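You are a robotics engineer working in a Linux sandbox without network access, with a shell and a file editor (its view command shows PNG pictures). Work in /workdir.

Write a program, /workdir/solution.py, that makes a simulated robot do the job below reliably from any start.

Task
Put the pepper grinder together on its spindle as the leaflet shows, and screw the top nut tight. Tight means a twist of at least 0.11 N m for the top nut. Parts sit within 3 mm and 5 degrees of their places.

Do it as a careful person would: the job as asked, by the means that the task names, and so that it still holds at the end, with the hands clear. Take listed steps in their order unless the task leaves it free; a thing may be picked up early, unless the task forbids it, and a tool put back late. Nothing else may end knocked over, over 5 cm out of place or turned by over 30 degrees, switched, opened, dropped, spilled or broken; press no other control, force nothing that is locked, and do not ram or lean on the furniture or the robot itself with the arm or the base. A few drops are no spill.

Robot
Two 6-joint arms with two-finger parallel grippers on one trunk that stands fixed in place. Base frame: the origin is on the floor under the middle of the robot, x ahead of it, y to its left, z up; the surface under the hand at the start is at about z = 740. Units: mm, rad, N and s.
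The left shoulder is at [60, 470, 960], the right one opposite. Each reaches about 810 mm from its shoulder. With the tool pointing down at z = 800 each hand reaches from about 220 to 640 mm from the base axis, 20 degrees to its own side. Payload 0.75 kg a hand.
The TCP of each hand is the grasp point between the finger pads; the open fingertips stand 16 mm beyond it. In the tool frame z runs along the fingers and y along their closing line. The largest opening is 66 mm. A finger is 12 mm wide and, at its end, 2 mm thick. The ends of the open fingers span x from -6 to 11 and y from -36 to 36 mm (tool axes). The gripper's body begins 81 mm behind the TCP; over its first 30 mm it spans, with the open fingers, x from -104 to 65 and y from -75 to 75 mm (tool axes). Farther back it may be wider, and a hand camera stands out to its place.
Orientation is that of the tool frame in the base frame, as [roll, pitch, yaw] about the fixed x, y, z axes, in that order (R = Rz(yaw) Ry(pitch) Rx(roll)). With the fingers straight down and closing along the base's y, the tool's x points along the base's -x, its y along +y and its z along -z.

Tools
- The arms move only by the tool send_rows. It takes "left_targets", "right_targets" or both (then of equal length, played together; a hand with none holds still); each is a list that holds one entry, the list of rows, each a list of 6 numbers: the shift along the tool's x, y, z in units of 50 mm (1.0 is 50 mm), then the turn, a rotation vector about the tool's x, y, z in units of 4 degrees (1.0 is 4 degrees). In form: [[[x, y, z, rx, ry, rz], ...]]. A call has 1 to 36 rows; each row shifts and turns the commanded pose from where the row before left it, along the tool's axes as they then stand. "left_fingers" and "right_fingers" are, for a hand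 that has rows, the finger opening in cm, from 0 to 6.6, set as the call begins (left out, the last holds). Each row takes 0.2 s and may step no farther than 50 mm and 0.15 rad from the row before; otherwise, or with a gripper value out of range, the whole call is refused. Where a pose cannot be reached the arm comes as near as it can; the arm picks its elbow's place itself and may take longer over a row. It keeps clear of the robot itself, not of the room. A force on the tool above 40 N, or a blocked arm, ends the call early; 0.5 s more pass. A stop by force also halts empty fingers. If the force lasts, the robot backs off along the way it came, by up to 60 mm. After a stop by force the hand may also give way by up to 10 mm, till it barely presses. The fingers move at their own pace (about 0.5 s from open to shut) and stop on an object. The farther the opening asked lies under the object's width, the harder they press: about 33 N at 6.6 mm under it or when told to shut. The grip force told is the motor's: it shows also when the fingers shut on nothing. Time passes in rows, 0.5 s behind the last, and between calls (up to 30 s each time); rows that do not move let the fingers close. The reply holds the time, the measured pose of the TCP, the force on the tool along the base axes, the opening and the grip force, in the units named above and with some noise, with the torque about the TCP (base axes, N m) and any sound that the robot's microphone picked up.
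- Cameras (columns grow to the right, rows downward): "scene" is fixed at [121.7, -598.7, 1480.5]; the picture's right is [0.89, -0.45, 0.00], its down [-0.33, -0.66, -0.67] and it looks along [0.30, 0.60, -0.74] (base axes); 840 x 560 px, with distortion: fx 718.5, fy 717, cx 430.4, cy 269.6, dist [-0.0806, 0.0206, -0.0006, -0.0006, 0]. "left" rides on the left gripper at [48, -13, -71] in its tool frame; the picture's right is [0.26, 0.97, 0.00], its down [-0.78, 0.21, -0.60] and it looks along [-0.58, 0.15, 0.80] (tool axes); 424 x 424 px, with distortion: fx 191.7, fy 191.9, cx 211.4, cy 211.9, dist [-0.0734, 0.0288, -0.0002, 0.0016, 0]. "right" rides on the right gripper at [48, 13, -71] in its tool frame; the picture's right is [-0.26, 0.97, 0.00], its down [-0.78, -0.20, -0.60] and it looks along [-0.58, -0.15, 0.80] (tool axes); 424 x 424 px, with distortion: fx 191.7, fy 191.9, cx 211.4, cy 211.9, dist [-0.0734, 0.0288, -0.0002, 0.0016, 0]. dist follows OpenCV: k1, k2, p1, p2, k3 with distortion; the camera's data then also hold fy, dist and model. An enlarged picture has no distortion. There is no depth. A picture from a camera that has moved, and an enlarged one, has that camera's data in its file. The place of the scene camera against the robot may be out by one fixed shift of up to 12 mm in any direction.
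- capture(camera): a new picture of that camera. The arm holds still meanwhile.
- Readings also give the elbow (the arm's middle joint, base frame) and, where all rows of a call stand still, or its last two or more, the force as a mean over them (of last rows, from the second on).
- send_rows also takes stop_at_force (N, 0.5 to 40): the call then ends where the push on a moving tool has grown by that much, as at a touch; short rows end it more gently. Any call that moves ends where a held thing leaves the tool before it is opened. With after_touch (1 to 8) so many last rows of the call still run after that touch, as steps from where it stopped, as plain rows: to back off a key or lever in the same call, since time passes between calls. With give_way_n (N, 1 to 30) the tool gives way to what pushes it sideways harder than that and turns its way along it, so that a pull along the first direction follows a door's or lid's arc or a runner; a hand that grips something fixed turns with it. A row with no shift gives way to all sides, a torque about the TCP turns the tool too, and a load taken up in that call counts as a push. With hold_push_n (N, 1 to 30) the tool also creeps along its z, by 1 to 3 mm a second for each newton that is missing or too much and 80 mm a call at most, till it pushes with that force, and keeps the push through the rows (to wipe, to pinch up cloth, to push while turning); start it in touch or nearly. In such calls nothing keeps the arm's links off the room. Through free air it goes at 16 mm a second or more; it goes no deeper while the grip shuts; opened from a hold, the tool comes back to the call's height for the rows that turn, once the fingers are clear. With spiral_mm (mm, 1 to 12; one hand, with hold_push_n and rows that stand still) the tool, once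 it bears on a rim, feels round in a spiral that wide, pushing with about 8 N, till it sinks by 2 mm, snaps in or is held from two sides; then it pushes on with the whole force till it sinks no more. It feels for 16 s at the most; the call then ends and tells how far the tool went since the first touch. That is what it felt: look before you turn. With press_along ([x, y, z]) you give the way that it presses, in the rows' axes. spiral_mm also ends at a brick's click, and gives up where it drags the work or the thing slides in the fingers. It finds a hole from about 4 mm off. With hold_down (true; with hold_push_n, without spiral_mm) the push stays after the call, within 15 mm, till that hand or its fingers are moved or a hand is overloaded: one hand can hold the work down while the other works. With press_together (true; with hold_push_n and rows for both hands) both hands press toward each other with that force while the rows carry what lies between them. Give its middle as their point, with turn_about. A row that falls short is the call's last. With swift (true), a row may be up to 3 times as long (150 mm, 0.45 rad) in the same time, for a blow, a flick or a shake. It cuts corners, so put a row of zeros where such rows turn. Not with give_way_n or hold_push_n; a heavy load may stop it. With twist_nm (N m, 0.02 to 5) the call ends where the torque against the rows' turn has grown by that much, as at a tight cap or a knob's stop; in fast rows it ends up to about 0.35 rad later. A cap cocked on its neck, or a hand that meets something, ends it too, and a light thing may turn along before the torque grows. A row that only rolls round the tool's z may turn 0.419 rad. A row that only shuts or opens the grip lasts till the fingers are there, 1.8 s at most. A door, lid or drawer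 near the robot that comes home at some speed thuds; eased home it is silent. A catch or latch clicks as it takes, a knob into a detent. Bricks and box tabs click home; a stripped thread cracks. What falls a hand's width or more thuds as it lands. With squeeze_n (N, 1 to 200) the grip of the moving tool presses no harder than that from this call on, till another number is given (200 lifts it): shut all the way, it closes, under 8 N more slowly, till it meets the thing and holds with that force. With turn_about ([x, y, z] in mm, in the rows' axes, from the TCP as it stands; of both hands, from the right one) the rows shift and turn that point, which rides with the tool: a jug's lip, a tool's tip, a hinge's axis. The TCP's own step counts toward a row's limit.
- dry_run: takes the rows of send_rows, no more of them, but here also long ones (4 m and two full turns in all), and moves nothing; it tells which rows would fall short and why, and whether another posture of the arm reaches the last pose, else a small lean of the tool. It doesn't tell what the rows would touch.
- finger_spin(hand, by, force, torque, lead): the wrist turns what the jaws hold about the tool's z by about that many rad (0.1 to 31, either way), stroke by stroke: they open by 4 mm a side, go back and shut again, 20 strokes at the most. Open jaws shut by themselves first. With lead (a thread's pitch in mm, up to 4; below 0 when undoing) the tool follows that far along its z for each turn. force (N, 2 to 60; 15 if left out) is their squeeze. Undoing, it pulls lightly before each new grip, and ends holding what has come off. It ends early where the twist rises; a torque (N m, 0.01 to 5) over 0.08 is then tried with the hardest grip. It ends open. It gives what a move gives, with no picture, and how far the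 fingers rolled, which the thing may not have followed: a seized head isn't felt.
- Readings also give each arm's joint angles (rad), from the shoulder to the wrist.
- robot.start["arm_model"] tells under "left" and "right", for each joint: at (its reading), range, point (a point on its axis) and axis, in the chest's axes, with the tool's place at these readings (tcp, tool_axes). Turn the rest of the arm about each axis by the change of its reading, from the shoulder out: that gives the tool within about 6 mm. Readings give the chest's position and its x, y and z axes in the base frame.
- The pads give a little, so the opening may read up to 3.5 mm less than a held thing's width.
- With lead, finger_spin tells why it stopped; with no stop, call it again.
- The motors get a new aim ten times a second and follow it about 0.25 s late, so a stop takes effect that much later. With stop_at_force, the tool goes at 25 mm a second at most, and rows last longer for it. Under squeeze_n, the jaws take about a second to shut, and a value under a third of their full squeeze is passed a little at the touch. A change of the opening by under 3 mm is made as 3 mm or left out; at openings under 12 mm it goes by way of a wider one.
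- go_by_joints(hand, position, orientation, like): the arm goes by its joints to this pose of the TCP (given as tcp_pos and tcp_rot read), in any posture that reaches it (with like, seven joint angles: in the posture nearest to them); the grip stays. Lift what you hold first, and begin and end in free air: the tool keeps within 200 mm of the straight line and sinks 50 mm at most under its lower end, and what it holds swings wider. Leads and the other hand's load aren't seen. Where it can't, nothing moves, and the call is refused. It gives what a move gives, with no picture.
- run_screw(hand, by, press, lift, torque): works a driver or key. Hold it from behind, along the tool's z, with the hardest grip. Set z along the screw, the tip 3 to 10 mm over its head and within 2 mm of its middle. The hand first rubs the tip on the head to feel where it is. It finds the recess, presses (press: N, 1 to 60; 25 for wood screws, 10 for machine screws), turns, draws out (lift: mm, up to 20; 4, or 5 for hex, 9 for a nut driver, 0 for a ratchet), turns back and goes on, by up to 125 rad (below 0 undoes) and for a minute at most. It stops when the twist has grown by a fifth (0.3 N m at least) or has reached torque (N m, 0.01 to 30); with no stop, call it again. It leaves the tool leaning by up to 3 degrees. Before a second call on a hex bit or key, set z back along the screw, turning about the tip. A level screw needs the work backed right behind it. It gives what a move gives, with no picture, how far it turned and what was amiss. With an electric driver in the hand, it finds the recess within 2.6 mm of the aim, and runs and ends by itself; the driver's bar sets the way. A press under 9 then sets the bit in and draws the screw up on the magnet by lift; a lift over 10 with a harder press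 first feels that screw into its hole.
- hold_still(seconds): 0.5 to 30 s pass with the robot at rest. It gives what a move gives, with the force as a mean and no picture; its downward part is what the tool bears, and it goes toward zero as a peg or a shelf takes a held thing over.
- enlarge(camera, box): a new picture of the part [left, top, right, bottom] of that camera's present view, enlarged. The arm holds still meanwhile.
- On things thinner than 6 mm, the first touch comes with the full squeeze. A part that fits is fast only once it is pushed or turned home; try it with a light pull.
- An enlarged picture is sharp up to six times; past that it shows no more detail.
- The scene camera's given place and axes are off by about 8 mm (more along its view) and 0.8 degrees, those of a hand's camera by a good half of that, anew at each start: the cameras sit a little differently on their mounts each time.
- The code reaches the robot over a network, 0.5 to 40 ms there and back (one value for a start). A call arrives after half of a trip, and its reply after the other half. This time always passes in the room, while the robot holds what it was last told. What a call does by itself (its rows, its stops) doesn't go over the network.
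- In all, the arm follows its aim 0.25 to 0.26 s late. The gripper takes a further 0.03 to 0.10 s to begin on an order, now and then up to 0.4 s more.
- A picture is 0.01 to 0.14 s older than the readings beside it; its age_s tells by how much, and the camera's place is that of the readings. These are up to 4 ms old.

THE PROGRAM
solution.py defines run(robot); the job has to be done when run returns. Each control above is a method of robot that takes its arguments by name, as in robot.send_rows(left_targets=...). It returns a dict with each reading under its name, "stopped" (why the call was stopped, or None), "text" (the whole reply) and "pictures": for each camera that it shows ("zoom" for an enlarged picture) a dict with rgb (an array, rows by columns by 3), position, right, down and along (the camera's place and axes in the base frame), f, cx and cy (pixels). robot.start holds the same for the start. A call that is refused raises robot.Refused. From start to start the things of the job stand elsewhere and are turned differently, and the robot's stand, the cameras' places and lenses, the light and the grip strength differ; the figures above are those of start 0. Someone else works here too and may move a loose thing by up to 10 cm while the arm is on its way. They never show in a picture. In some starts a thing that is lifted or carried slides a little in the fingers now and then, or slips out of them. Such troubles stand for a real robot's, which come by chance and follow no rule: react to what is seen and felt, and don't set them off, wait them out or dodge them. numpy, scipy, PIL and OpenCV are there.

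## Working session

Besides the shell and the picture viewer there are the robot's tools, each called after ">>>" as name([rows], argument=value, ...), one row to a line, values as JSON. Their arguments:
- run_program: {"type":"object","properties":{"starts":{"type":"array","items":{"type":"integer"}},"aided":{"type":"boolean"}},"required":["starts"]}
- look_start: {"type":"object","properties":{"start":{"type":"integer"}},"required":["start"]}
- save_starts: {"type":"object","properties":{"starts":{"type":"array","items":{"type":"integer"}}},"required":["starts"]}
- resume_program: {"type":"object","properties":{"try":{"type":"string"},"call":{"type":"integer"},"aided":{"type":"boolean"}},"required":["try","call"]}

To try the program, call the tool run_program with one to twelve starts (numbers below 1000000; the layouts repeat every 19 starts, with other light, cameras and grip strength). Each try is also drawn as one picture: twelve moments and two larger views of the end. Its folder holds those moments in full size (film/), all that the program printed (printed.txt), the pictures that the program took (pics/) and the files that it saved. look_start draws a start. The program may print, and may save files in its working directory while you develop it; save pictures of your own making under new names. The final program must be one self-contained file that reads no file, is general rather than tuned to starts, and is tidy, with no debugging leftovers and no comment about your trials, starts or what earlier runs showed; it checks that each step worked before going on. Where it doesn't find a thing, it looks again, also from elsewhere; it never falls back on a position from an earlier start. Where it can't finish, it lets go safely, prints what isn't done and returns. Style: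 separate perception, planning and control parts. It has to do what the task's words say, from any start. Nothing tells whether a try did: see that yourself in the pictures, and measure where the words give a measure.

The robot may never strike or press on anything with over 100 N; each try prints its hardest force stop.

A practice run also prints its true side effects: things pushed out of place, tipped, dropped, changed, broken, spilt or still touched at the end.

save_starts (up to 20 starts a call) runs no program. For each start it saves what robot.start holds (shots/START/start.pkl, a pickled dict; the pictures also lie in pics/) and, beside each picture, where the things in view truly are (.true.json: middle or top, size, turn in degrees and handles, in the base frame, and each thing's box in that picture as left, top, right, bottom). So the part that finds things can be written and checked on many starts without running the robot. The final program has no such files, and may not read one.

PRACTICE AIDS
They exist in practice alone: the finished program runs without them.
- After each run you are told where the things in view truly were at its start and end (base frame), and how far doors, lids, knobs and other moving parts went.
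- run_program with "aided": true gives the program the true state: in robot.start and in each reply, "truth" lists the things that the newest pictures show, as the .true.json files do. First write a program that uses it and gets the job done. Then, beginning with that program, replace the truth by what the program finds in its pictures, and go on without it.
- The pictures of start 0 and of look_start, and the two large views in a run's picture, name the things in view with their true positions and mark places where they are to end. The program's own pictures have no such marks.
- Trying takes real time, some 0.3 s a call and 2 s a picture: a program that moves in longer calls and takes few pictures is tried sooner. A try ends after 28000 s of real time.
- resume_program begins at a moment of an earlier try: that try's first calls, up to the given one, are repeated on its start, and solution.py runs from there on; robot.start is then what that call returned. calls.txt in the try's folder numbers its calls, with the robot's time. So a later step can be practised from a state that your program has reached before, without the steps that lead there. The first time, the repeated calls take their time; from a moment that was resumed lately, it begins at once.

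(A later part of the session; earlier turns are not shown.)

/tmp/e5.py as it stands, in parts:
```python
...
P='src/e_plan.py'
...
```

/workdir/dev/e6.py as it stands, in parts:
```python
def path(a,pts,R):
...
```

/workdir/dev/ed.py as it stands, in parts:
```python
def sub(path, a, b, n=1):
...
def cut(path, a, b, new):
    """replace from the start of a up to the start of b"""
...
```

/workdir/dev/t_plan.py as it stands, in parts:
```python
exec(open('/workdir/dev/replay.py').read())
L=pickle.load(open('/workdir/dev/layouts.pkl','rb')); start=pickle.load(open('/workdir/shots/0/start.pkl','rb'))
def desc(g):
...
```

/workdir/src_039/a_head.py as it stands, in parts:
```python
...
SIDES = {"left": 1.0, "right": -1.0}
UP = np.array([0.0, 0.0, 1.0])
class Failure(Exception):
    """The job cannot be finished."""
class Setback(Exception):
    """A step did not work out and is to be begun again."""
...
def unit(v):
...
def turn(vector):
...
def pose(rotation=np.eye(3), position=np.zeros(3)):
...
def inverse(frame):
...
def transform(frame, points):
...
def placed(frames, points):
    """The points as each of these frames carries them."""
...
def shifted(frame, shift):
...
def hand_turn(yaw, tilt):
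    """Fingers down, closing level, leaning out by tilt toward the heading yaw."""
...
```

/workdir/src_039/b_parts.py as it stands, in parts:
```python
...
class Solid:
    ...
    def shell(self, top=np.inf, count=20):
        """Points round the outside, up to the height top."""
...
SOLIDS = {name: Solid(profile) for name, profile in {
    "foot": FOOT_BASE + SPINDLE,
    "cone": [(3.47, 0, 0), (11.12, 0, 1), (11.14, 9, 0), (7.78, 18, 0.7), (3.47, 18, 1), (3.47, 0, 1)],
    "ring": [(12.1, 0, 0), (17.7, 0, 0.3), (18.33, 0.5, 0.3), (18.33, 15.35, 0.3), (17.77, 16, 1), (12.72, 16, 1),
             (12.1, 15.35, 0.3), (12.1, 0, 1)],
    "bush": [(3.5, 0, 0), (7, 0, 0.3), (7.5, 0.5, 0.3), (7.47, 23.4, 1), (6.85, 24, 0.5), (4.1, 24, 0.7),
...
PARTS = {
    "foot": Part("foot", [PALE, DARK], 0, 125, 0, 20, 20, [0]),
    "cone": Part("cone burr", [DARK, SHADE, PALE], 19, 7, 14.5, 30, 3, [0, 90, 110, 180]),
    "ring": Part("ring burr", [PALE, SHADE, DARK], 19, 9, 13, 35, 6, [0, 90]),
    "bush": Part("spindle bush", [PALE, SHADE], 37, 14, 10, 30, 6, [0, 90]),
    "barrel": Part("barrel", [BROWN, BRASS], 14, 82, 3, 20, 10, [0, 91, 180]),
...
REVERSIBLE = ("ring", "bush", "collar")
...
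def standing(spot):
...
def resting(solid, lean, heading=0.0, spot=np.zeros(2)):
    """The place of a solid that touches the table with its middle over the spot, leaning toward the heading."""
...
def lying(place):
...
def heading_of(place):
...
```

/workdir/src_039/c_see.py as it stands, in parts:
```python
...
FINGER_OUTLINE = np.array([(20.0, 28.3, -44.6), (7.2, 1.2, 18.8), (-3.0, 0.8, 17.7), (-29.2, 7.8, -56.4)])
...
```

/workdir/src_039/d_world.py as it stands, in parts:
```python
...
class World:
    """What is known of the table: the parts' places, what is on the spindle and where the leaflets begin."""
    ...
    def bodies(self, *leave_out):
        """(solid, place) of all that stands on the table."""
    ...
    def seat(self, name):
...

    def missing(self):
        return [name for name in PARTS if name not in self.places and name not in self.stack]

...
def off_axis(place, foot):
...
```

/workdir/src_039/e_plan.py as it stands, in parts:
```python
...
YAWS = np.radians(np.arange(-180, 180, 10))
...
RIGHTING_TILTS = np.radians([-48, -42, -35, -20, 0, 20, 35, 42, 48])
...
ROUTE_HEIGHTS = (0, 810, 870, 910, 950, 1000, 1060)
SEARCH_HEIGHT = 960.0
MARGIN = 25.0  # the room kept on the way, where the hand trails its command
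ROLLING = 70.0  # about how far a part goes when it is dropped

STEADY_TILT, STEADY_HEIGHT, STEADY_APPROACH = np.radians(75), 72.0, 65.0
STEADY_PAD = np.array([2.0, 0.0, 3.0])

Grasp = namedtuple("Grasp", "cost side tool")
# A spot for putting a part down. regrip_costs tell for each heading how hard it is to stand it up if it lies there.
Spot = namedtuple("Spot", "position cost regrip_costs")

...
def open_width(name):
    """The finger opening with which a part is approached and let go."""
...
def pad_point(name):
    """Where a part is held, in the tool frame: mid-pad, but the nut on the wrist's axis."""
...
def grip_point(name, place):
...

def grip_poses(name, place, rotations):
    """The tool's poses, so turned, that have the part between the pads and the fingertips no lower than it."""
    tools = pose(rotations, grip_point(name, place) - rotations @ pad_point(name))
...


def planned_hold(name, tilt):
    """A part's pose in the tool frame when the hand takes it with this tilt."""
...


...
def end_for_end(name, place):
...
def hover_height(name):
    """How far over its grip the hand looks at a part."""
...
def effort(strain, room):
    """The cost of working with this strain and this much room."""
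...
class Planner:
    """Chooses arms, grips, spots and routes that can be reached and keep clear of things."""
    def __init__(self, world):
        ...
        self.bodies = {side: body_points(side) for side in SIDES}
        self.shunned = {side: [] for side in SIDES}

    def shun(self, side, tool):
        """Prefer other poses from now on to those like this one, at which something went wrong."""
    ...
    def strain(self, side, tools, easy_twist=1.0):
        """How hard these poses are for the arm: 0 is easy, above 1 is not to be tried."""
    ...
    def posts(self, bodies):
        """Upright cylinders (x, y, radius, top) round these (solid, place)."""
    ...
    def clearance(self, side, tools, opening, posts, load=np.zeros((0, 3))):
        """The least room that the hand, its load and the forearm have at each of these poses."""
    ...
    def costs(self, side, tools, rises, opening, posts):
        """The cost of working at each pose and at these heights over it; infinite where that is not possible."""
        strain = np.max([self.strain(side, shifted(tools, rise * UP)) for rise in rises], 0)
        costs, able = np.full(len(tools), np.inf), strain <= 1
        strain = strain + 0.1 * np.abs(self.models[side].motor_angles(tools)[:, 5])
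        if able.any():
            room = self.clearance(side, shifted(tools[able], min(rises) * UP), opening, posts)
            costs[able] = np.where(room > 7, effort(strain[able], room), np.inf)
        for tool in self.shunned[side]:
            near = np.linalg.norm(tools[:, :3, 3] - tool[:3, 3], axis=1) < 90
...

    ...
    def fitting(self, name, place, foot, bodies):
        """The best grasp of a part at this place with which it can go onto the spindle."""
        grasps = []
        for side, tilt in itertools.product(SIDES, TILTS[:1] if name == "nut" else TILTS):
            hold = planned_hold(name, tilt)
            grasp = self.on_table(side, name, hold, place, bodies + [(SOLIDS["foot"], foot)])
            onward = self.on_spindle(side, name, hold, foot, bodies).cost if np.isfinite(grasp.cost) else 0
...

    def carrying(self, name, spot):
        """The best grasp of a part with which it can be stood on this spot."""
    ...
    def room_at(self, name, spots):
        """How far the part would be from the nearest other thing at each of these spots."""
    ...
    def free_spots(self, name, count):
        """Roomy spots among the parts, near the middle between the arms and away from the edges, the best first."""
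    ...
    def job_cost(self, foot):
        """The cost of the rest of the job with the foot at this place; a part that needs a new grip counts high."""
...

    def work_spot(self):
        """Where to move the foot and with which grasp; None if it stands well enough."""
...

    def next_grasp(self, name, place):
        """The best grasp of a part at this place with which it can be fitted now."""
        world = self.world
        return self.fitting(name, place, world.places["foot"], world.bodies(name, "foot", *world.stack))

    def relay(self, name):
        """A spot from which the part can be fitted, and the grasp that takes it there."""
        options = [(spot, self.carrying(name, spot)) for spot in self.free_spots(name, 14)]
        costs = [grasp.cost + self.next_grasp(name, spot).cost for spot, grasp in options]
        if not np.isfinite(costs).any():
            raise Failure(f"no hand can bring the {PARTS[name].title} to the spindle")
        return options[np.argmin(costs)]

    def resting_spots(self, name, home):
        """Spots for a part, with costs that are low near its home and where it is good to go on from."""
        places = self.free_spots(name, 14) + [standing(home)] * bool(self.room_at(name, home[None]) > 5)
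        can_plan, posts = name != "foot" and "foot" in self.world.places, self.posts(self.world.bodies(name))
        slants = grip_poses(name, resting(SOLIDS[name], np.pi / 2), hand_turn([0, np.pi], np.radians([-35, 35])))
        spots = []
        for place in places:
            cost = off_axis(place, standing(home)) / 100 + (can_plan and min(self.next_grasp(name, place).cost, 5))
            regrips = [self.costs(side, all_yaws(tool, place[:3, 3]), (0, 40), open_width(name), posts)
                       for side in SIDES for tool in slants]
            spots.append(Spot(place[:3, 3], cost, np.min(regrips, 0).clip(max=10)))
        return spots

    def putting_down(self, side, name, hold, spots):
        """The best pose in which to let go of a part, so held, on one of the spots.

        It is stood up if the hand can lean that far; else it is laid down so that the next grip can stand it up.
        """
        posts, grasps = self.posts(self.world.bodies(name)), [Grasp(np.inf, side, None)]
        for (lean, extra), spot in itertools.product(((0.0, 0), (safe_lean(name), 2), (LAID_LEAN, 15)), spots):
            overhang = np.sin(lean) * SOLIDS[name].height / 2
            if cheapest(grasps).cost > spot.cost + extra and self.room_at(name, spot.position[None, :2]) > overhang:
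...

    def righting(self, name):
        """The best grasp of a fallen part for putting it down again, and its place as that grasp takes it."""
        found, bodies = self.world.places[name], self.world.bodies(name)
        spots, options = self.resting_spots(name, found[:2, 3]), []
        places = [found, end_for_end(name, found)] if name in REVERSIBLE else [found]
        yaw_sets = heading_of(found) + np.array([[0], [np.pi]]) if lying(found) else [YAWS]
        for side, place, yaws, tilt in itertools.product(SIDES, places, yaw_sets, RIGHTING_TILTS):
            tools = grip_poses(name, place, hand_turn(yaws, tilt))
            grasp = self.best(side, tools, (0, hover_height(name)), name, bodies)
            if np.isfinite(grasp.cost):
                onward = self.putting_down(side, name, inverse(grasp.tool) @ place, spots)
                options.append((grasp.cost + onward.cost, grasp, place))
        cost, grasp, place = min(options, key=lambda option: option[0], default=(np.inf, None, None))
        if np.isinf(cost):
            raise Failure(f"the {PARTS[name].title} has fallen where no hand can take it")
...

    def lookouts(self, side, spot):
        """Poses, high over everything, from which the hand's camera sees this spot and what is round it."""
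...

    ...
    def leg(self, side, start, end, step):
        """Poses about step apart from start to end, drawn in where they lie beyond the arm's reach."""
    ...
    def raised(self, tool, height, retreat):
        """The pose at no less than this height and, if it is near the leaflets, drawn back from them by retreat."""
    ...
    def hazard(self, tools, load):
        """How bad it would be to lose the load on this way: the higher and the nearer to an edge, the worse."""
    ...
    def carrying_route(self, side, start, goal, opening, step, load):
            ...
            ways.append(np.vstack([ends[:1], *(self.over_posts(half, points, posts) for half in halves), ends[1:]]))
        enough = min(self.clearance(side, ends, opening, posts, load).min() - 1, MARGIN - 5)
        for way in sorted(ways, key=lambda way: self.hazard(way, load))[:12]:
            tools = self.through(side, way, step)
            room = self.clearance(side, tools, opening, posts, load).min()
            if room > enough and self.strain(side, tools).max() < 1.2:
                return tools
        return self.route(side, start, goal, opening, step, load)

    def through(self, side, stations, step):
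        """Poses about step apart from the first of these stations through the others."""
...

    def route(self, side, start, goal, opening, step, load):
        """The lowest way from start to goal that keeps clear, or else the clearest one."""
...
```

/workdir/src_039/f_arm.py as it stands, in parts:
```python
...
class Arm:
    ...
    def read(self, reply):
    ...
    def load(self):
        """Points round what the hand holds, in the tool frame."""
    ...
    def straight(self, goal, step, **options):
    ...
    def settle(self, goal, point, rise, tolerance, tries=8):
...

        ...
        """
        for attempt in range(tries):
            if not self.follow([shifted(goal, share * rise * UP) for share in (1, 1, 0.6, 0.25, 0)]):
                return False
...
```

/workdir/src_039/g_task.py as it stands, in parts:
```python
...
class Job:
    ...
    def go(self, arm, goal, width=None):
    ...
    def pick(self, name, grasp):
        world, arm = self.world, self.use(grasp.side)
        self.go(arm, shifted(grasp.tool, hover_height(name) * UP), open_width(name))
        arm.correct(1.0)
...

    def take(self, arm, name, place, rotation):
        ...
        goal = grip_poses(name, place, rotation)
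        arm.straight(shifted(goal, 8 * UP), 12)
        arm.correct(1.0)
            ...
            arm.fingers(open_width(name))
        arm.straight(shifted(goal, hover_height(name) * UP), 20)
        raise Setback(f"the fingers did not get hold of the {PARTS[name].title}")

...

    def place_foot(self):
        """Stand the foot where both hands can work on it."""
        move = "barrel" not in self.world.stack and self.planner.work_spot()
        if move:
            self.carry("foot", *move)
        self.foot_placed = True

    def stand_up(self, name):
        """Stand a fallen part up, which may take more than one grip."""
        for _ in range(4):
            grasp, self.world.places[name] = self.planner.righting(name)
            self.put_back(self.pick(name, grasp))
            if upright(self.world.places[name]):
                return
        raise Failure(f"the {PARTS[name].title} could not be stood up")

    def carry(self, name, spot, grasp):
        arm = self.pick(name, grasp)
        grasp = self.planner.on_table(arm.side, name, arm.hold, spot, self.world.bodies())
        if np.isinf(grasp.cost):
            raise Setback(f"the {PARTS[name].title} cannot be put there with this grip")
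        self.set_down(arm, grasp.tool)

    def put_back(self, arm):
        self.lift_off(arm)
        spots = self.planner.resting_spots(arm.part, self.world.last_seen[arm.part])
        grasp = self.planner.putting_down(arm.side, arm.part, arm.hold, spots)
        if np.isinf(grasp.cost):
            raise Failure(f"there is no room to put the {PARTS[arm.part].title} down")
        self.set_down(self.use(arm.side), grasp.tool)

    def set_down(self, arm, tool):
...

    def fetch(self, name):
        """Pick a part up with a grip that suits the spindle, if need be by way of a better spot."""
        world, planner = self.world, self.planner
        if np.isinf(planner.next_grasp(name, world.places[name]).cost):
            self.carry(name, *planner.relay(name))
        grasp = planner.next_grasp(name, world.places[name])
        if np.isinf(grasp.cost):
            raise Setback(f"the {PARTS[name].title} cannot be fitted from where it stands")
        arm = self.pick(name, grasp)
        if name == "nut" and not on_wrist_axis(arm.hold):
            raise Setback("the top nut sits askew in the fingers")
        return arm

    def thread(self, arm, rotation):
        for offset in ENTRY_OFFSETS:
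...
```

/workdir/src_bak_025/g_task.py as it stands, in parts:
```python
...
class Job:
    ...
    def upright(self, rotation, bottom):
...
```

```bash
cd /workdir; cat > dev/t_feas.py <<'E'
exec(open('/workdir/dev/replay.py').read())
L=pickle.load(open('/workdir/dev/layouts.pkl','rb')); start=pickle.load(open('/workdir/shots/0/start.pkl','rb'))
rng=np.random.default_rng(int(sys.argv[1])); import os
FS='/workdir/dev/feet.pkl'; feet=pickle.load(open(FS,'rb')) if os.path.exists(FS) else {}
def world(s):
    T,wall=L[s]; W=World(start); W.places={n:standing(p) for n,p in T.items()}; W.wall=wall-4
    c=np.vstack([transform(p,so.shell()) for so,p in W.bodies()])[:,:2]; W.area=np.array([c.min(0),c.max(0)]); P=Planner(W)
    if s not in feet:
        mv=P.work_spot(); feet[s]=mv[0] if mv else W.places['foot']; pickle.dump(feet,open(FS,'wb'))
    W.places['foot']=feet[s]; return W,P
res=[]
for k in range(int(sys.argv[2])):
    s=rng.integers(19); W,P=world(s)
    name=rng.choice(list(PARTS)[1:]); lean=[l for l in PARTS[name].leans if 60<l<120][0]
    for n in list(PARTS)[1:list(PARTS).index(name)]: W.places.pop(n,None); W.stack.append(n)
    if name not in W.places: continue
    a,b=W.places[name][:2,3],W.places['foot'][:2,3]
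    while True:
        spot=a+rng.uniform()*(b-a)+rng.normal(0,45,2)
        if P.room_at(name,spot[None])>0 and spot[0]>W.area[0,0]-20: break
    found=W.places[name]=resting(SOLIDS[name],np.radians(lean),rng.uniform(-3.14,3.14),spot); posts=P.posts(W.bodies(name))
    def best(rots):
        tools=grip_poses(name,found,rots); out=-99
        for side in SIDES:
            st=np.maximum(P.strain(side,tools),P.strain(side,shifted(tools,40*UP)))
            if (st<=1).any(): out=max(out,P.clearance(side,tools[st<=1],open_width(name),posts).max())
        return out
    h=heading_of(found); fine=np.radians(np.arange(-48,49,8))
    R=lambda ys,ts: np.vstack([hand_turn(h+np.radians(y),ts) for y in ys])
    ax=np.array([np.cos(h),np.sin(h),0])
    r=[best(R((0,180),RIGHTING_TILTS)),best(R((0,180),fine)),best(R((-15,0,15,165,180,195),fine)),best(R((90,270),fine)) if name!='barrel' else -99,
       best(np.vstack([turn(ax*np.radians(q))@R((0,180),fine) for q in (-20,20)]))]
    res.append(r)
    if r[0]<7: print(s,name,spot.round(),'room_at %.0f'%P.room_at(name,spot[None])[0],'foot %.0f'%np.hypot(*(spot-b)),np.round(r))
res=np.array(res); print(len(res))
for lim in (7,3):
  ok=res>lim
  print(lim,'fail now',(~ok[:,0]).mean().round(3),'fine',(~ok[:,:2].any(1)).mean().round(3),'+yaw',(~ok[:,:3].any(1)).mean().round(3),'fine+ends',(~ok[:,[0,1,3]].any(1)).mean().round(3),'fine+roll',(~ok[:,[0,1,4]].any(1)).mean().round(3),'yaw+ends',(~ok[:,:4].any(1)).mean().round(3),'all',(~ok.any(1)).mean().round(3))
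E
timeout 570 python3 dev/t_feas.py 1 400
```

```text
16 barrel [388. -44.] room_at 18 foot 75 [ -3.  -3.  -2. -99.   3.]
16 collar [ 424. -105.] room_at 31 foot 70 [ 3. 13. 14.  5. 16.]
13 ring [376.  45.] room_at 8 foot 88 [-2. -2.  5. 18.  1.]
8 collar [471. -14.] room_at 70 foot 108 [ 6.  6. 23. 44. 36.]
15 bush [380. -78.] room_at 18 foot 68 [ 6.  5.  9.  1. 12.]
1 ring [425. -46.] room_at 13 foot 60 [ 4.  4.  5. -1.  8.]
4 head [473. -55.] room_at 9 foot 64 [-17. -13. -12. -14.  -0.]
14 bush [381.  85.] room_at 22 foot 61 [5. 5. 5. 2. 9.]
12 bush [245. -48.] room_at 75 foot 111 [ 5. 17. 29. 25. 25.]
13 bush [396. -10.] room_at 1 foot 37 [-8. -7. -3. -8. -5.]
10 cone [477. -12.] room_at 34 foot 74 [-1.  0.  1. 16.  5.]
5 collar [354. -70.] room_at 21 foot 59 [-13.  -8.  10.  18.   9.]
1 nut [479. -69.] room_at 34 foot 91 [-13. -10.   2.  -2.   4.]
15 bush [398.   1.] room_at 11 foot 149 [-3. -3.  2. -4. -3.]
0 cone [461. 154.] room_at 15 foot 56 [ 1.  1.  3. -0.  2.]
7 cone [462. 112.] room_at 34 foot 106 [-0.  5. 10.  0. -1.]
0 bush [421.  51.] room_at 21 foot 57 [4. 4. 4. 4. 3.]
9 nut [347. -88.] room_at 9 foot 48 [  6.   6.  11. -16.   6.]
0 head [472.  36.] room_at 11 foot 66 [-6. -6. -0. -6.  2.]
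3 bush [380. -92.] room_at 13 foot 73 [ 2.  3.  5. -2.  4.]
3 cone [ 455. -161.] room_at 14 foot 54 [ 6.  6. 12.  1.  6.]
4 nut [ 476. -103.] room_at 28 foot 67 [-19. -10.  -3.   3.  13.]
3 barrel [346.  61.] room_at 18 foot 198 [ -1.  -1.   8. -99.   3.]
7 bush [ 348. -130.] room_at 10 foot 168 [-4. -4. -4. 11. -4.]
18 bush [ 419. -107.] room_at 13 foot 90 [-3. -3. -2.  7. -2.]
7 cone [435.  73.] room_at 18 foot 59 [-2. -1. -1.  0. -1.]
9 bush [399.   8.] room_at 65 foot 102 [ 5.  8. 16. 28. 30.]
18 barrel [347.  56.] room_at 18 foot 91 [ -9. -10.  -3. -99.  -3.]
15 guide [430. -90.] room_at 29 foot 82 [ 4.  8. 17.  6. 13.]
7 ring [346.  87.] room_at 2 foot 73 [ 3.  3.  8. -6.  5.]
13 collar [ 493. -189.] room_at 16 foot 186 [-0. -0.  2. 19.  4.]
13 collar [ 563. -192.] room_at 1 foot 237 [ -3.  -3.   2. -10.   0.]
6 bush [448. -78.] room_at 23 foot 59 [ 2.  3.  7.  5. 15.]
5 guide [286. -71.] room_at 12 foot 65 [ 1.  0.  8. 19.  4.]
0 cone [433.  62.] room_at 2 foot 42 [-9. -9. -4.  0. -3.]
7 bush [454.   8.] room_at 29 foot 66 [ 1.  1.  5.  6. 12.]
7 bush [377.  73.] room_at 1 foot 44 [ -8.  -8.  -3. -24.  -4.]
17 collar [381. -24.] room_at 30 foot 69 [-14.  -9.   0.  16.  22.]
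4 cone [492. -34.] room_at 18 foot 91 [ 2.  2.  4. 16.  3.]
0 ring [500. 116.] room_at 4 foot 51 [-6. -6. -4.  2.  2.]
9 nut [403. -41.] room_at 14 foot 53 [ 4.  3.  9. -1.  5.]
15 cone [379.   9.] room_at 10 foot 155 [-3. -3. -1.  1. -1.]
2 bush [491. 118.] room_at 26 foot 119 [ 6.  6.  8. 22. 11.]
0 ring [417. 154.] room_at 9 foot 64 [ 3.  3.  6. -4.  6.]
16 collar [ 304. -131.] room_at 16 foot 55 [-2.  4.  4. -5.  6.]
15 bush [416. -18.] room_at 18 foot 136 [-9. -9. -4.  3.  3.]
12 head [365. -19.] room_at 22 foot 77 [ 7.  7. 13. 39. 13.]
3 bush [375.  16.] room_at 1 foot 145 [  6.   6.   6. -14.   5.]
16 collar [ 411. -133.] room_at 21 foot 60 [-2.  3.  3. 12.  4.]
12 collar [ 400. -146.] room_at 36 foot 75 [-24. -19.  -2.   1.  15.]
15 barrel [468.  54.] room_at 0 foot 223 [ -1.  -1.   2. -99.   8.]
16 collar [ 381. -158.] room_at 15 foot 54 [ 5.  5. 10.  7.  7.]
2 collar [377.  23.] room_at 16 foot 55 [-14. -14.  -4.  17.   4.]
16 guide [ 301. -166.] room_at 24 foot 78 [ 1. 12. 16.  5. 34.]
9 head [407. -36.] room_at 4 foot 59 [-4. -4.  1. 13. -3.]
9 cone [493. -55.] room_at 26 foot 106 [  6.  16.  16. -11.  21.]
4 collar [ 374. -103.] room_at 7 foot 46 [-2.  2.  2. -5.  8.]
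16 ring [427.  28.] room_at 23 foot 156 [ 6.  6.  6. 34. 10.]
3 ring [552.  75.] room_at 4 foot 208 [  6.   6.  13. -99.  10.]
18 bush [420. -47.] room_at 18 foot 54 [5. 5. 5. 4. 7.]
7 cone [429.  81.] room_at 8 foot 61 [ -1.   3.   3. -11.  -4.]
3 head [473. -43.] room_at 3 foot 68 [-5. -5.  2. -6. -1.]
10 ring [ 387. -156.] room_at 3 foot 108 [ 5.  5.  6. 14. 15.]
6 cone [418. -15.] room_at 13 foot 109 [-3. -3. -2. 19.  1.]
15 barrel [397.  18.] room_at 10 foot 166 [  2.   2.   6. -99.   8.]
18 bush [408. -48.] room_at 6 foot 43 [ 4.  5.  5. -8.  9.]
0 barrel [396.  72.] room_at 6 foot 62 [ -1.  -1.   3. -99.   4.]
15 barrel [396. -92.] room_at 4 foot 60 [ -2.  -2.   2. -99.   8.]
1 nut [467. -89.] room_at 36 foot 75 [-4. -2. -2. -3.  2.]
10 nut [385. -79.] room_at 0 foot 39 [-7. -7. -1. -9. -7.]
17 bush [366.   5.] room_at 14 foot 50 [ 3.  3.  7. -2.  3.]
16 nut [270. -78.] room_at 52 foot 91 [-1.  8. 11. 13. 21.]
10 guide [ 503. -158.] room_at 11 foot 139 [-2. -1.  4. 22.  3.]
13 cone [ 426. -124.] room_at 42 foot 94 [ 1.  2. 10. 31. 24.]
15 bush [398. -63.] room_at 17 foot 88 [-0. -0.  0. 15.  2.]
2 cone [404.  29.] room_at 14 foot 54 [-0. -0.  1. 18.  2.]
1 nut [ 502. -150.] room_at 12 foot 122 [2. 1. 1. 0. 5.]
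12 nut [ 399. -103.] room_at 15 foot 54 [ -9. -13. -10.  -6.  -1.]
4 bush [466. -73.] room_at 17 foot 53 [-0. -0. -0.  4.  1.]
2 cone [428.  56.] room_at 13 foot 53 [-2. -1.  3. -2.  7.]
4 barrel [501.  39.] room_at 40 foot 147 [-99. -99.  30. -99.  27.]
18 bush [324.  -4.] room_at 16 foot 53 [-0. -0. -0. 15.  2.]
0 bush [436.  47.] room_at 18 foot 55 [5. 5. 5. 2. 9.]
12 guide [ 406. -116.] room_at 10 foot 64 [  3.   3.   5. -13.   5.]
6 cone [475.  -8.] room_at 7 foot 133 [-6. -5. -5. 17. -4.]
12 cone [ 354. -170.] room_at 9 foot 76 [ 2.  1.  4. 11.  0.]
1 cone [481. -81.] room_at 32 foot 90 [ 2.  7.  8. -2. 10.]
0 ring [465. 164.] room_at 5 foot 66 [4. 4. 4. 2. 7.]
18 head [420. -62.] room_at 5 foot 60 [-22. -16.  -2.  14.  -5.]
13 cone [ 399. -100.] room_at 21 foot 61 [4. 4. 4. 1. 8.]
13 head [443.   3.] room_at 24 foot 79 [-18. -18. -10.  32.   7.]
14 cone [481. 324.] room_at 23 foot 319 [ 6.  6.  6. -3. -5.]
15 barrel [426. -53.] room_at 18 foot 109 [  2.   2.   7. -99.   8.]
5 bush [367.  36.] room_at 1 foot 69 [-15. -14. -12.  -3. -13.]
16 nut [ 323. -151.] room_at 13 foot 52 [4. 4. 4. 0. 4.]
17 cone [236.  15.] room_at 42 foot 82 [ 6.  8. 10.  4. 12.]
0 nut [511.  73.] room_at 26 foot 65 [-24. -21. -21. -24. -20.]
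14 guide [376. -50.] room_at 22 foot 76 [-0. -0.  7. 44. 12.]
1 guide [ 361. -152.] room_at 11 foot 64 [ 5.  5. 11. 21.  4.]
13 bush [399.  -9.] room_at 4 foot 41 [-10. -10.  -9.   0.  -9.]
15 head [375. -77.] room_at 14 foot 69 [ 1.  1.  5. 30.  5.]
15 bush [436. -11.] room_at 9 foot 150 [-23. -23. -15.   4.  -6.]
12 cone [ 348. -136.] room_at 2 foot 42 [-9. -9. -5. -2. -4.]
3 bush [ 427. -148.] room_at 11 foot 48 [-5. -5. -4. 12. -3.]
2 guide [439.  73.] room_at 6 foot 60 [ 1.  4.  4. -5. 18.]
5 nut [367. -73.] room_at 29 foot 69 [-1.  3.  8. 30. 16.]
5 ring [384. -32.] room_at 9 foot 61 [  0.   0.   1. -17.   3.]
7 guide [426. -50.] room_at 35 foot 88 [-4. -4.  7. 47. 21.]
6 nut [467. -50.] room_at 54 foot 93 [ 2.  2.  6. 16. 40.]
8 barrel [423.  18.] room_at 5 foot 61 [  4.  10.  48. -99.  44.]
8 barrel [554. 138.] room_at 43 foot 153 [-99. -99.  35. -99.  30.]
1 ring [434.  79.] room_at 17 foot 180 [-1. -1.  3. 11.  4.]
0 cone [438.  37.] room_at 24 foot 64 [ 5.  5.  8.  4. 10.]
12 head [425. -87.] room_at 23 foot 80 [ 5.  5.  5. -8.  4.]
5 ring [422. -45.] room_at 23 foot 101 [-9. -9. -1. 31. 10.]
16 guide [320. -70.] room_at 0 foot 53 [  1.   1.   4. -10.   9.]
13 cone [423. -59.] room_at 7 foot 47 [ 6.  6.  8. -4. 11.]
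15 cone [392.  31.] room_at 1 foot 178 [  3.   6.   6. -20.   2.]
14 barrel [390.  86.] room_at 8 foot 65 [-14. -13. -12. -99.  -9.]
0 cone [422.  43.] room_at 24 foot 64 [ 1.  2. 10.  6.  9.]
11 bush [449.  27.] room_at 32 foot 68 [-1.  0. 10. 12. 12.]
9 head [455. -26.] room_at 13 foot 91 [-14.  -0.   4.  32.   9.]
11 cone [333.  67.] room_at 17 foot 57 [ 2.  2.  3. 18.  4.]
16 cone [337. -50.] room_at 23 foot 63 [4. 4. 7. 3. 8.]
12 guide [ 326. -199.] room_at 6 foot 107 [ 1.  1.  6. 21. 11.]
0 guide [488. -73.] room_at 20 foot 177 [ 7.  7. 11. 14.  9.]
14 head [432.  36.] room_at 9 foot 64 [-13. -13.  -8.  11.   1.]
11 collar [427. 111.] room_at 19 foot 86 [ 0. 20. 20.  1. 20.]
15 barrel [337. -89.] room_at 9 foot 65 [  6.   6.  12. -99.  12.]
11 bush [391.  92.] room_at 19 foot 55 [ 1.  1.  1. 14.  4.]
10 collar [ 452. -112.] room_at 32 foot 71 [-14.  -5.   1.  34.  11.]
16 ring [363. -55.] room_at 9 foot 56 [-2. -2.  4. 11.  5.]
400
7 fail now 0.33 fine 0.3 +yaw 0.228 fine+ends 0.19 fine+roll 0.188 yaw+ends 0.145 all 0.105
3 fail now 0.235 fine 0.202 +yaw 0.138 fine+ends 0.1 fine+roll 0.098 yaw+ends 0.08 all 0.058
```

```bash
cd /workdir; cat dev/t_drops.py; timeout 500 python3 dev/t_drops.py
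```

```text
import sys,glob,pickle,numpy as np,re
np.set_printoptions(precision=0,suppress=True,linewidth=200)
N={'pepper grinder foot':'foot','cone burr':'cone','ring burr':'ring','spindle bush':'bush','pepper grinder barrel':'barrel','spindle guide':'guide','pepper grinder head':'head','brass collar':'collar','top nut':'nut'}
for f in sorted(glob.glob('/workdir/runs/0[2-9]*/out.txt')):
    s=open(f).read().split('\n')
    for i,l in enumerate(s):
        if 'slipped out' in l or 'slid down' in l:
            prev=[x for x in s[max(0,i-12):i] if 'STOPPED' in x or ' rows ' in x]
            nxt=[x for x in s[i:i+80] if 'CAND' in x or 'FOUND' in x]
            st=[x for x in prev if 'STOPPED' in x]
            print(f.split('/')[-2],l[:60],'|',st and re.search(r'row \d+',st[-1]).group(0),'|',re.sub(r'\s+',' ',[x for x in prev if ' rows ' in x][-1].split('miss')[0]),'|',nxt and nxt[0][nxt[0].rfind('(['):])
024_start0 526 PRINT top nut: it slipped out of the fingers | row 6 | 526 r go rows 11 [289.5 -64.07 882.09]  | []
028_start0 432 PRINT Setback: the brass collar slipped out of the finge | row 1 | 432 l go rows 12 [525.31 25.47 784.85]  | ([531.0, 29.0, 744.0], 0)
028_start14 152 PRINT Setback: the cone burr slipped out of the fingers | row 6 | 151 l pick rows 6 [466.3 368.22 789.27]  | ([469.0, 369.0, 749.0], 0)
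028_start2 279 PRINT Setback: the barrel slipped out of the fingers | row 6 | 279 l go rows 23 [ 455.07 408.95 1005.22]  | []
030_start13 148 PRINT Setback: the foot slipped out of the fingers | row 19 | 148 r go rows 19 [371.28 -47.55 922.12]  | ([365.0, -46.0, 823.0], 0)
030_start2 197 PRINT Setback: the ring burr slipped out of the fingers | row 9 | 197 r go rows 17 [419.62 -15.94 869.84]  | ([453.0, -75.0, 758.0], 90)
030_start2 334 PRINT Setback: the barrel slipped out of the fingers | row 5 | 334 l go rows 23 [454.61 410.28 988.28]  | ([436.0, 479.0, 766.0], 90)
030_start8 185 PRINT Setback: the cone burr slipped out of the fingers | row 6 | 184 l pick rows 6 [576.88 196.76 783.04]  | ([581.0, 187.0, 749.0], 0)
035_start8 366 PRINT the barrel has slid down in the fingers | [] | 363 l pick rows 6 [481.94 99.98 847.46]  | []
036_start8 363 PRINT Setback: the barrel has slid down in the fingers | [] | 359 l pick rows 6 [482.68 101.98 844.8 ]  | ([486.0, 84.0, 787.0], 0)
036_start8 364 PRINT Setback: the barrel slipped out of the fingers | row 5 | 364 l go rows 13 [473.87 75.93 862.85]  | ([486.0, 84.0, 787.0], 0)
037_start8 420 PRINT Setback: the barrel slipped out of the fingers | row 23 | 419 r pick rows 24 [ 372.57 -116.34 1000.73]  | ([384.0, -121.0, 821.0], 6)
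037_start8 562 PRINT Setback: the barrel has slid down in the fingers | [] | 559 r pick rows 24 [ 370.05 -107.26 1028.02]  | []
038_start15 177 PRINT Setback: the cone burr slipped out of the fingers | row 4 | 177 l go rows 24 [ 284.93 403.52 1008.5 ]  | ([24.0, 181.0, 56.0], 104)
038_start16 195 PRINT Setback: the ring burr slipped out of the fingers | row 6 | 194 l pick rows 6 [472.7 64.63 785.19]  | ([479.0, 59.0, 748.0], 0)
038_start16 403 PRINT Setback: the head slipped out of the fingers | row 9 | 403 r go rows 14 [281.04 35.03 947.43]  | ([-592.0, -395.0, 24.0], 132)
038_start17 460 PRINT Setback: the top nut slipped out of the fingers | row 7 | 460 r go rows 11 [354.67 -95.23 905.68]  | ([466.0, -160.0, 750.0], 0)
038_start18 296 PRINT Setback: the barrel has slid down in the fingers | [] | 292 l pick rows 6 [464.9 143.22 848.46]  | []
039_start15 151 PRINT Setback: the cone burr slipped out of the fingers | row 6 | 150 l pick rows 6 [331.08 176.28 792.8 ]  | ([334.0, 171.0, 749.0], 0)
040_start23 282 PRINT Setback: the barrel slipped out of the fingers | row 7 | 282 r go rows 19 [423.1 5.17 915.71]  | ([421.0, 40.0, 787.0], 0)
040_start31 419 PRINT Setback: the brass collar slipped out of the finge | row 7 | 419 r go rows 19 [ 364.48 -166.08 887.2 ]  | ([371.0, -166.0, 749.0], 90)
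```

```bash
cd /workdir; python3 - <<'E'
s=open('dev/t_feas.py').read()
i=s.index("    def best(rots)")
s=s[:i]+'''    def best(rots,posts=posts,op=open_width(name)):
        tools=grip_poses(name,found,rots); out=-99
        for side in SIDES:
            st=np.maximum(P.strain(side,tools),P.strain(side,shifted(tools,40*UP)))
            if (st<=1).any(): out=max(out,P.clearance(side,tools[st<=1],op,posts).max())
        return out
    h=heading_of(found); fine=np.radians(np.arange(-48,49,12))
    R=lambda ys,ts: np.vstack([hand_turn(h+np.radians(y),ts) for y in ys])
    ax=np.array([np.cos(h),np.sin(h),0])
    r0=best(R((0,180),RIGHTING_TILTS))
    if r0>7: res.append([r0]*7); continue
    roll=np.vstack([turn(ax*np.radians(q))@R((0,180),fine) for q in (-20,0,20)])
    full=np.vstack([turn(ax*np.radians(q))@R((-15,0,15,165,180,195),fine) for q in (-20,0,20)])
    fixed=P.posts([(SOLIDS['foot'],W.places['foot'])]+[(SOLIDS[n],W.seat(n)) for n in W.stack]) if 'barrel' in W.stack else []
    ends=np.vstack([R((90,270),fine)])
    r=[r0,best(roll),best(full),best(roll,fixed),best(full,fixed),best(ends) if name!='barrel' else -99,best(ends,fixed) if name!='barrel' else -99]
    res.append(r)
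    if r[4]<7: print(s,name,spot.round(),'room_at %.0f'%P.room_at(name,spot[None])[0],'foot %.0f'%np.hypot(*(spot-b)),np.round(r))
res=np.array(res); print(len(res))
for lim in (7,3):
  ok=res>lim
  print(lim,*['%s %.3f'%(n,(~ok[:,[0]+c].any(1)).mean()) for n,c in dict(now=[],roll=[1],full=[2],roll_move=[3],full_move=[4],full_ends=[2,5],ends_move=[6],all=[4,6]).items()])
'''
open('dev/t_feas.py','w').write(s)
E
timeout 570 python3 dev/t_feas.py 1 400
```

```text
0 head [472.  36.] room_at 11 foot 66 [ -6.   2.   2.   2.   2. -10. -10.]
13 collar [ 563. -192.] room_at 1 foot 237 [ -3.   0.   3.   0.   3. -10. -10.]
2 collar [377.  23.] room_at 16 foot 55 [-14.   4.   5.   4.   5.  17.  17.]
9 head [407. -36.] room_at 4 foot 59 [-4. -3.  2. -3.  2. 13. 18.]
3 head [473. -43.] room_at 3 foot 68 [ -5.  -1.   2.   4.   4. -10. -10.]
1 nut [467. -89.] room_at 36 foot 75 [-4.  2.  7.  2.  7. -3. -3.]
10 nut [385. -79.] room_at 0 foot 39 [-7. -7. -1. -7. -1. -9. -9.]
1 nut [ 502. -150.] room_at 12 foot 122 [ 2.  5.  5.  5.  5. -1. -1.]
12 nut [ 399. -103.] room_at 15 foot 54 [-9. -1.  0. -1.  0. -9. -9.]
18 head [420. -62.] room_at 5 foot 60 [-22.  -7.  -3.  -7.  -3.  13.  13.]
0 nut [511.  73.] room_at 26 foot 65 [-24. -20. -10. -20. -10. -26. -26.]
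15 head [375. -77.] room_at 14 foot 69 [ 1.  5.  7.  5.  7. 30. 30.]
14 head [432.  36.] room_at 9 foot 64 [-13.   1.   2.   1.   2.  11.  11.]
400
7 now 0.330 roll 0.193 full 0.135 roll_move 0.060 full_move 0.033 full_ends 0.085 ends_move 0.095 all 0.020
3 now 0.235 roll 0.100 full 0.080 roll_move 0.025 full_move 0.020 full_ends 0.045 ends_move 0.072 all 0.013
```

```bash
cd /workdir; python3 - <<'E'
import sys; sys.path.insert(0,'dev')
from ed import *
f='src/e_plan.py'
sub(f,"""MARGIN = 25.0  # the room kept on the way, where the hand trails its command
""","""MARGIN = 25.0  # the room kept on the way, where the hand trails its command
FAIR_ROOM, SCANT_ROOM = 7.0, 3.0  # the least room at a grip, as a rule and where nothing else helps
NEIGHBOURHOOD = 130.0  # things that are farther from a part are not in the way of gripping it
""")
sub(f,"""Grasp = namedtuple("Grasp", "cost side tool")
""","""Grasp = namedtuple("Grasp", "cost side tool")
Move = namedtuple("Move", "name spot grasp")
""")
cut(f,"def grip_poses(","def planned_hold(",'''def over(tools, height):
    """The poses this much higher, with the fingers moved in their own plane."""
    closing = tools[..., :3, 1]
    up = UP - closing * closing[..., 2:]
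    return shifted(tools, np.asarray(height)[..., None] * up / up[..., 2:])


def grip_poses(name, place, rotations):
    """The tool's poses, so turned, that have the part between the pads and the fingertips no lower than it."""
    tools = pose(rotations, grip_point(name, place) - rotations @ pad_point(name))
    fingertips = (tools[..., 2, :3] @ FINGER_OUTLINE[1:3].T).min(-1) + tools[..., 2, 3]
    fingertips = fingertips - np.abs(tools[..., 2, 1]) * open_width(name) / 2
    lowest = transform(place, SOLIDS[name].shell())[:, 2].min()
    return over(tools, np.maximum(lowest + 0.5 - fingertips, 0))


def fallen_grips(name, place, tilt):
    """Sets of the hand's rotations, all so tilted, that take a fallen part in the same way.

    Round a part that lies, the hand may bank as far as its fingertips still reach past the part's axis.
    """
    if not lying(place):
        return [hand_turn(YAWS, tilt)]
    limit = np.arcsin(min((SOLIDS[name].radius - 3.5) / (open_width(name) / 2), 0.5))
    banks = turn(np.linspace(-limit, limit, 5)[:, None] * unit(place[:3, 2] * [1, 1, 0]))
    return [banks @ hand_turn(heading_of(place) + flip, tilt) for flip in (0, np.pi)]


''')
sub(f,"""        self.shunned = {side: [] for side in SIDES}
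""","""        self.shunned = {side: [] for side in SIDES}
        self.least_room = FAIR_ROOM
""")
sub(f,"""        strain = np.max([self.strain(side, shifted(tools, rise * UP)) for rise in rises], 0)
""","""        strain = np.max([self.strain(side, over(tools, rise)) for rise in rises], 0)
""")
sub(f,"""            room = self.clearance(side, shifted(tools[able], min(rises) * UP), opening, posts)
            costs[able] = np.where(room > 7, effort(strain[able], room), np.inf)
""","""            room = self.clearance(side, over(tools[able], min(rises)), opening, posts)
            costs[able] = np.where(room > self.least_room, effort(strain[able], room), np.inf)
        costs += 2 * np.abs(tools[:, 2, 1])
""")
sub(f,'''        """The best grasp of a part at this place with which it can go onto the spindle."""
        grasps = []
''','''        """The best grasp of a part at this place with which it can go onto the spindle in its turn."""
        earlier = list(PARTS)[:list(PARTS).index(name)]
        grinder, grasps = [(SOLIDS[each], shifted(foot, PARTS[each].seat * UP)) for each in earlier], []
''')
sub(f,"bodies + [(SOLIDS[\"foot\"], foot)])","bodies + grinder)")
cut(f,"    def work_spot(self):","    def resting_spots(",'''    def next_grasp(self, name, place):
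        """The best grasp of a part at this place with which it can be fitted now."""
        world = self.world
        return self.fitting(name, place, world.places["foot"], world.bodies(name, "foot", *world.stack))

    def move(self, name, spots, limit=np.inf):
        """The move of a part to that one of the spots which is best to go on from; None if all cost over the limit."""
        best = None
        for spot in spots:
            grasp = self.carrying(name, spot)
            if grasp.cost < limit:
                cost = grasp.cost + (self.job_cost(spot) if name == "foot" else self.next_grasp(name, spot).cost)
                if cost < limit:
                    limit, best = cost, Move(name, spot, grasp)
        return best

    def placing_foot(self):
        """The move of the foot to a better spot for the job; None if it stands well enough."""
        return self.move("foot", self.free_spots("foot", 12), self.job_cost(self.world.places["foot"]) - 4)

    def relaying(self, name):
        """The move of a part to a spot from which it can be fitted; None if there is none."""
        return self.move(name, self.free_spots(name, 14))

    def making_room(self, name):
        """The move of the neighbour that is most in the way of a part; None if none can be moved."""
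        world, here = self.world, self.world.places[name]
        gaps = {other: off_axis(place, here) - SOLIDS[other].height / 3 for other, place in world.places.items()
                if other != name and upright(place) and off_axis(place, here) < NEIGHBOURHOOD and world.movable(other)}
        moves = (self.move(other, [spot for spot in self.free_spots(other, 20) if off_axis(spot, here) > NEIGHBOURHOOD])
                 for other in sorted(gaps, key=gaps.get))
        return next(filter(None, moves), None)

''')
cut(f,"    def righting(self, name):","    def lookouts(",'''    def righting(self, name):
        """The best grasp of a fallen part for putting it down again, and its place as that grasp takes it."""
        found, bodies = self.world.places[name], self.world.bodies(name)
        spots, options = self.resting_spots(name, found[:2, 3]), [(Grasp(np.inf, None, None), found)]
        places = [found, end_for_end(name, found)] if name in REVERSIBLE else [found]
        for side, place, tilt in itertools.product(SIDES, places, RIGHTING_TILTS):
            for rotations in fallen_grips(name, place, tilt):
                grasp = self.best(side, grip_poses(name, place, rotations), (0, hover_height(name)), name, bodies)
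                if np.isfinite(grasp.cost):
                    onward = self.putting_down(side, name, inverse(grasp.tool) @ place, spots)
                    options.append((grasp._replace(cost=grasp.cost + onward.cost), place))
        return min(options, key=lambda option: option[0].cost)

''')
cut(f,"        enough = min(self.clearance(side, ends,","        return self.route(side, start, goal, opening, step, load)",'''        for way in sorted(ways, key=lambda way: self.hazard(way, load))[:12]:
            tools = self.through(side, way, step)
            spare, _ = self.way_room(side, np.vstack([start[None], tools]), opening, load, MARGIN - 4)
            if spare > -1 and self.strain(side, tools).max() < 1.2:
                return tools
''')
cut(f,"    def route(self, side",None,'''    def way_room(self, side, tools, opening, load, margin):
        """The least room on a way beyond what is wanted, and the least beyond what must not be missing.

        Wanted is the margin, but over the way's ends only the room that there is at these.
        """
        room = self.clearance(side, tools, opening, self.posts(self.world.bodies()), load)
        corners = placed(tools, np.array([[0, -75, -90], [0, 75, -90], [0, 0, 0]]))[..., :2]
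        asides = np.linalg.norm(corners[:, None] - corners[[0, -1]], axis=-1).max(-1)
        wanted = np.minimum((room[[0, -1]] + 0.25 * asides).min(1), margin)
        return (room - wanted).min(), room.min() - min(room[0] - 5, 0)

    def route(self, side, start, goal, opening, step, load):
        """The lowest way from start to goal that keeps clear, or else the clearest one."""
        options = []
        for (back, retreat), height in itertools.product(((0, 0), (70, 0), (20, 50)), ROUTE_HEIGHTS):
            rise, fall = (self.raised(end, height, retreat) for end in (start, goal))
            across = self.leg(side, rise, fall, 10)
            halfway = shifted(across[len(across) // 2], [-back, 0, 0])
            tools = self.through(side, [start, rise, halfway, fall, goal], step)
            spare, least = self.way_room(side, np.vstack([start[None], tools]), opening, load, MARGIN)
            overstrain = 10 * max(self.strain(side, tools).max() - 1.4, 0)
            if least > overstrain:
                options.append((spare - overstrain, tools))
                if spare - overstrain > -1:
                    break
        if not options:
            self.shun(side, goal)
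            raise Setback(f"the {side} hand has no clear way")
        return max(options, key=lambda option: option[0])[1]
''')
f='src/d_world.py'
sub(f,'''    def missing(self):''','''    def movable(self, name):
        """Whether a loose part can be carried; the foot cannot once the barrel covers its spindle."""
        return name != "foot" or "barrel" not in self.stack

    def missing(self):''')
f='src/f_arm.py'
sub(f,"[shifted(goal, share * rise * UP) for share in (1, 1, 0.6, 0.25, 0)]","[over(goal, share * rise) for share in (1, 1, 0.6, 0.25, 0)]")
f='src/g_task.py'
sub(f,"self.go(arm, shifted(grasp.tool, hover_height(name) * UP), open_width(name))","self.go(arm, over(grasp.tool, hover_height(name)), open_width(name))")
sub(f,"arm.straight(shifted(goal, 8 * UP), 12)","arm.straight(over(goal, 8), 12)")
sub(f,"arm.straight(shifted(goal, hover_height(name) * UP), 20)","arm.straight(over(goal, hover_height(name)), 20)")
cut(f,"    def place_foot(self):","        arm = self.pick(name, grasp)\n        grasp = self.planner.on_table",'''    def place_foot(self):
        """Stand the foot where both hands can work on it."""
        move = self.world.movable("foot") and self.planner.placing_foot()
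        if move:
            self.carry(*move)
        self.foot_placed = True

    def stand_up(self, name):
        """Stand a fallen part up, which may take more than one grip."""
        for _ in range(8):
            grasp, self.world.places[name] = self.planner.righting(name)
            if np.isinf(grasp.cost):
                self.make_room(name)
            else:
                self.put_back(self.pick(name, grasp))
            if upright(self.world.places[name]):
                return
        raise Failure(f"the {PARTS[name].title} could not be stood up")

    def make_room(self, name):
        """Move something out of the way of a part that no hand can take, or else put up with less room."""
        move = "foot" in self.world.places and self.planner.making_room(name)
        if move:
            self.carry(*move)
        elif self.planner.least_room > SCANT_ROOM:
            self.planner.least_room = SCANT_ROOM
        else:
            raise Failure(f"the {PARTS[name].title} is where no hand can take it")

    def carry(self, name, spot, grasp):
''')
sub(f,'''        move = "foot" in self.world.places and self.planner.making_room(name)
''','''        move = self.planner.making_room(name)
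''')
cut(f,"    def fetch(self, name):","        arm = self.pick(name, grasp)\n        if name == \"nut\"",'''    def fetch(self, name):
        """Pick a part up with a grip that suits the spindle, if need be by way of a better spot."""
        for _ in range(6):
            grasp = self.planner.next_grasp(name, self.world.places[name])
            if np.isfinite(grasp.cost):
                break
            move = self.planner.relaying(name)
            if move:
                self.carry(*move)
            else:
                self.make_room(name)
        else:
            raise Failure(f"no hand can bring the {PARTS[name].title} to the spindle")
''')
E
grep -n "work_spot\|\.relay(" -r src dev/*.py | cut -c1-140; sed -n '/def fetch/,/def thread/p' src/g_task.py
```

```text
dev/t_carry.py:7:    mv=P.work_spot()
dev/t_carry.py:16:        if np.isinf(g.cost): sp,g=P.relay(n); W.places[n]=sp; g=P.next_grasp(n,sp)
dev/t_feas.py:9:        mv=P.work_spot(); feet[s]=mv[0] if mv else W.places['foot']; pickle.dump(feet,open(FS,'wb'))
dev/t_plan.py:8:    out=[f'{s}: wall {wall:.0f} foot {T["foot"]}']; mv=P.work_spot()
dev/t_plan.py:15:            try: sp,g=P.relay(n); out.append(f'RELAY {T[n]} {desc(g)}'); g=P.next_grasp(n,sp)
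    def fetch(self, name):
        """Pick a part up with a grip that suits the spindle, if need be by way of a better spot."""
        for _ in range(6):
            grasp = self.planner.next_grasp(name, self.world.places[name])
            if np.isfinite(grasp.cost):
                break
            move = self.planner.relaying(name)
            if move:
                self.carry(*move)
            else:
                self.make_room(name)
        else:
            raise Failure(f"no hand can bring the {PARTS[name].title} to the spindle")
        arm = self.pick(name, grasp)
        if name == "nut" and not on_wrist_axis(arm.hold):
            raise Setback("the top nut sits askew in the fingers")
        return arm

    def thread(self, arm, rotation):
```

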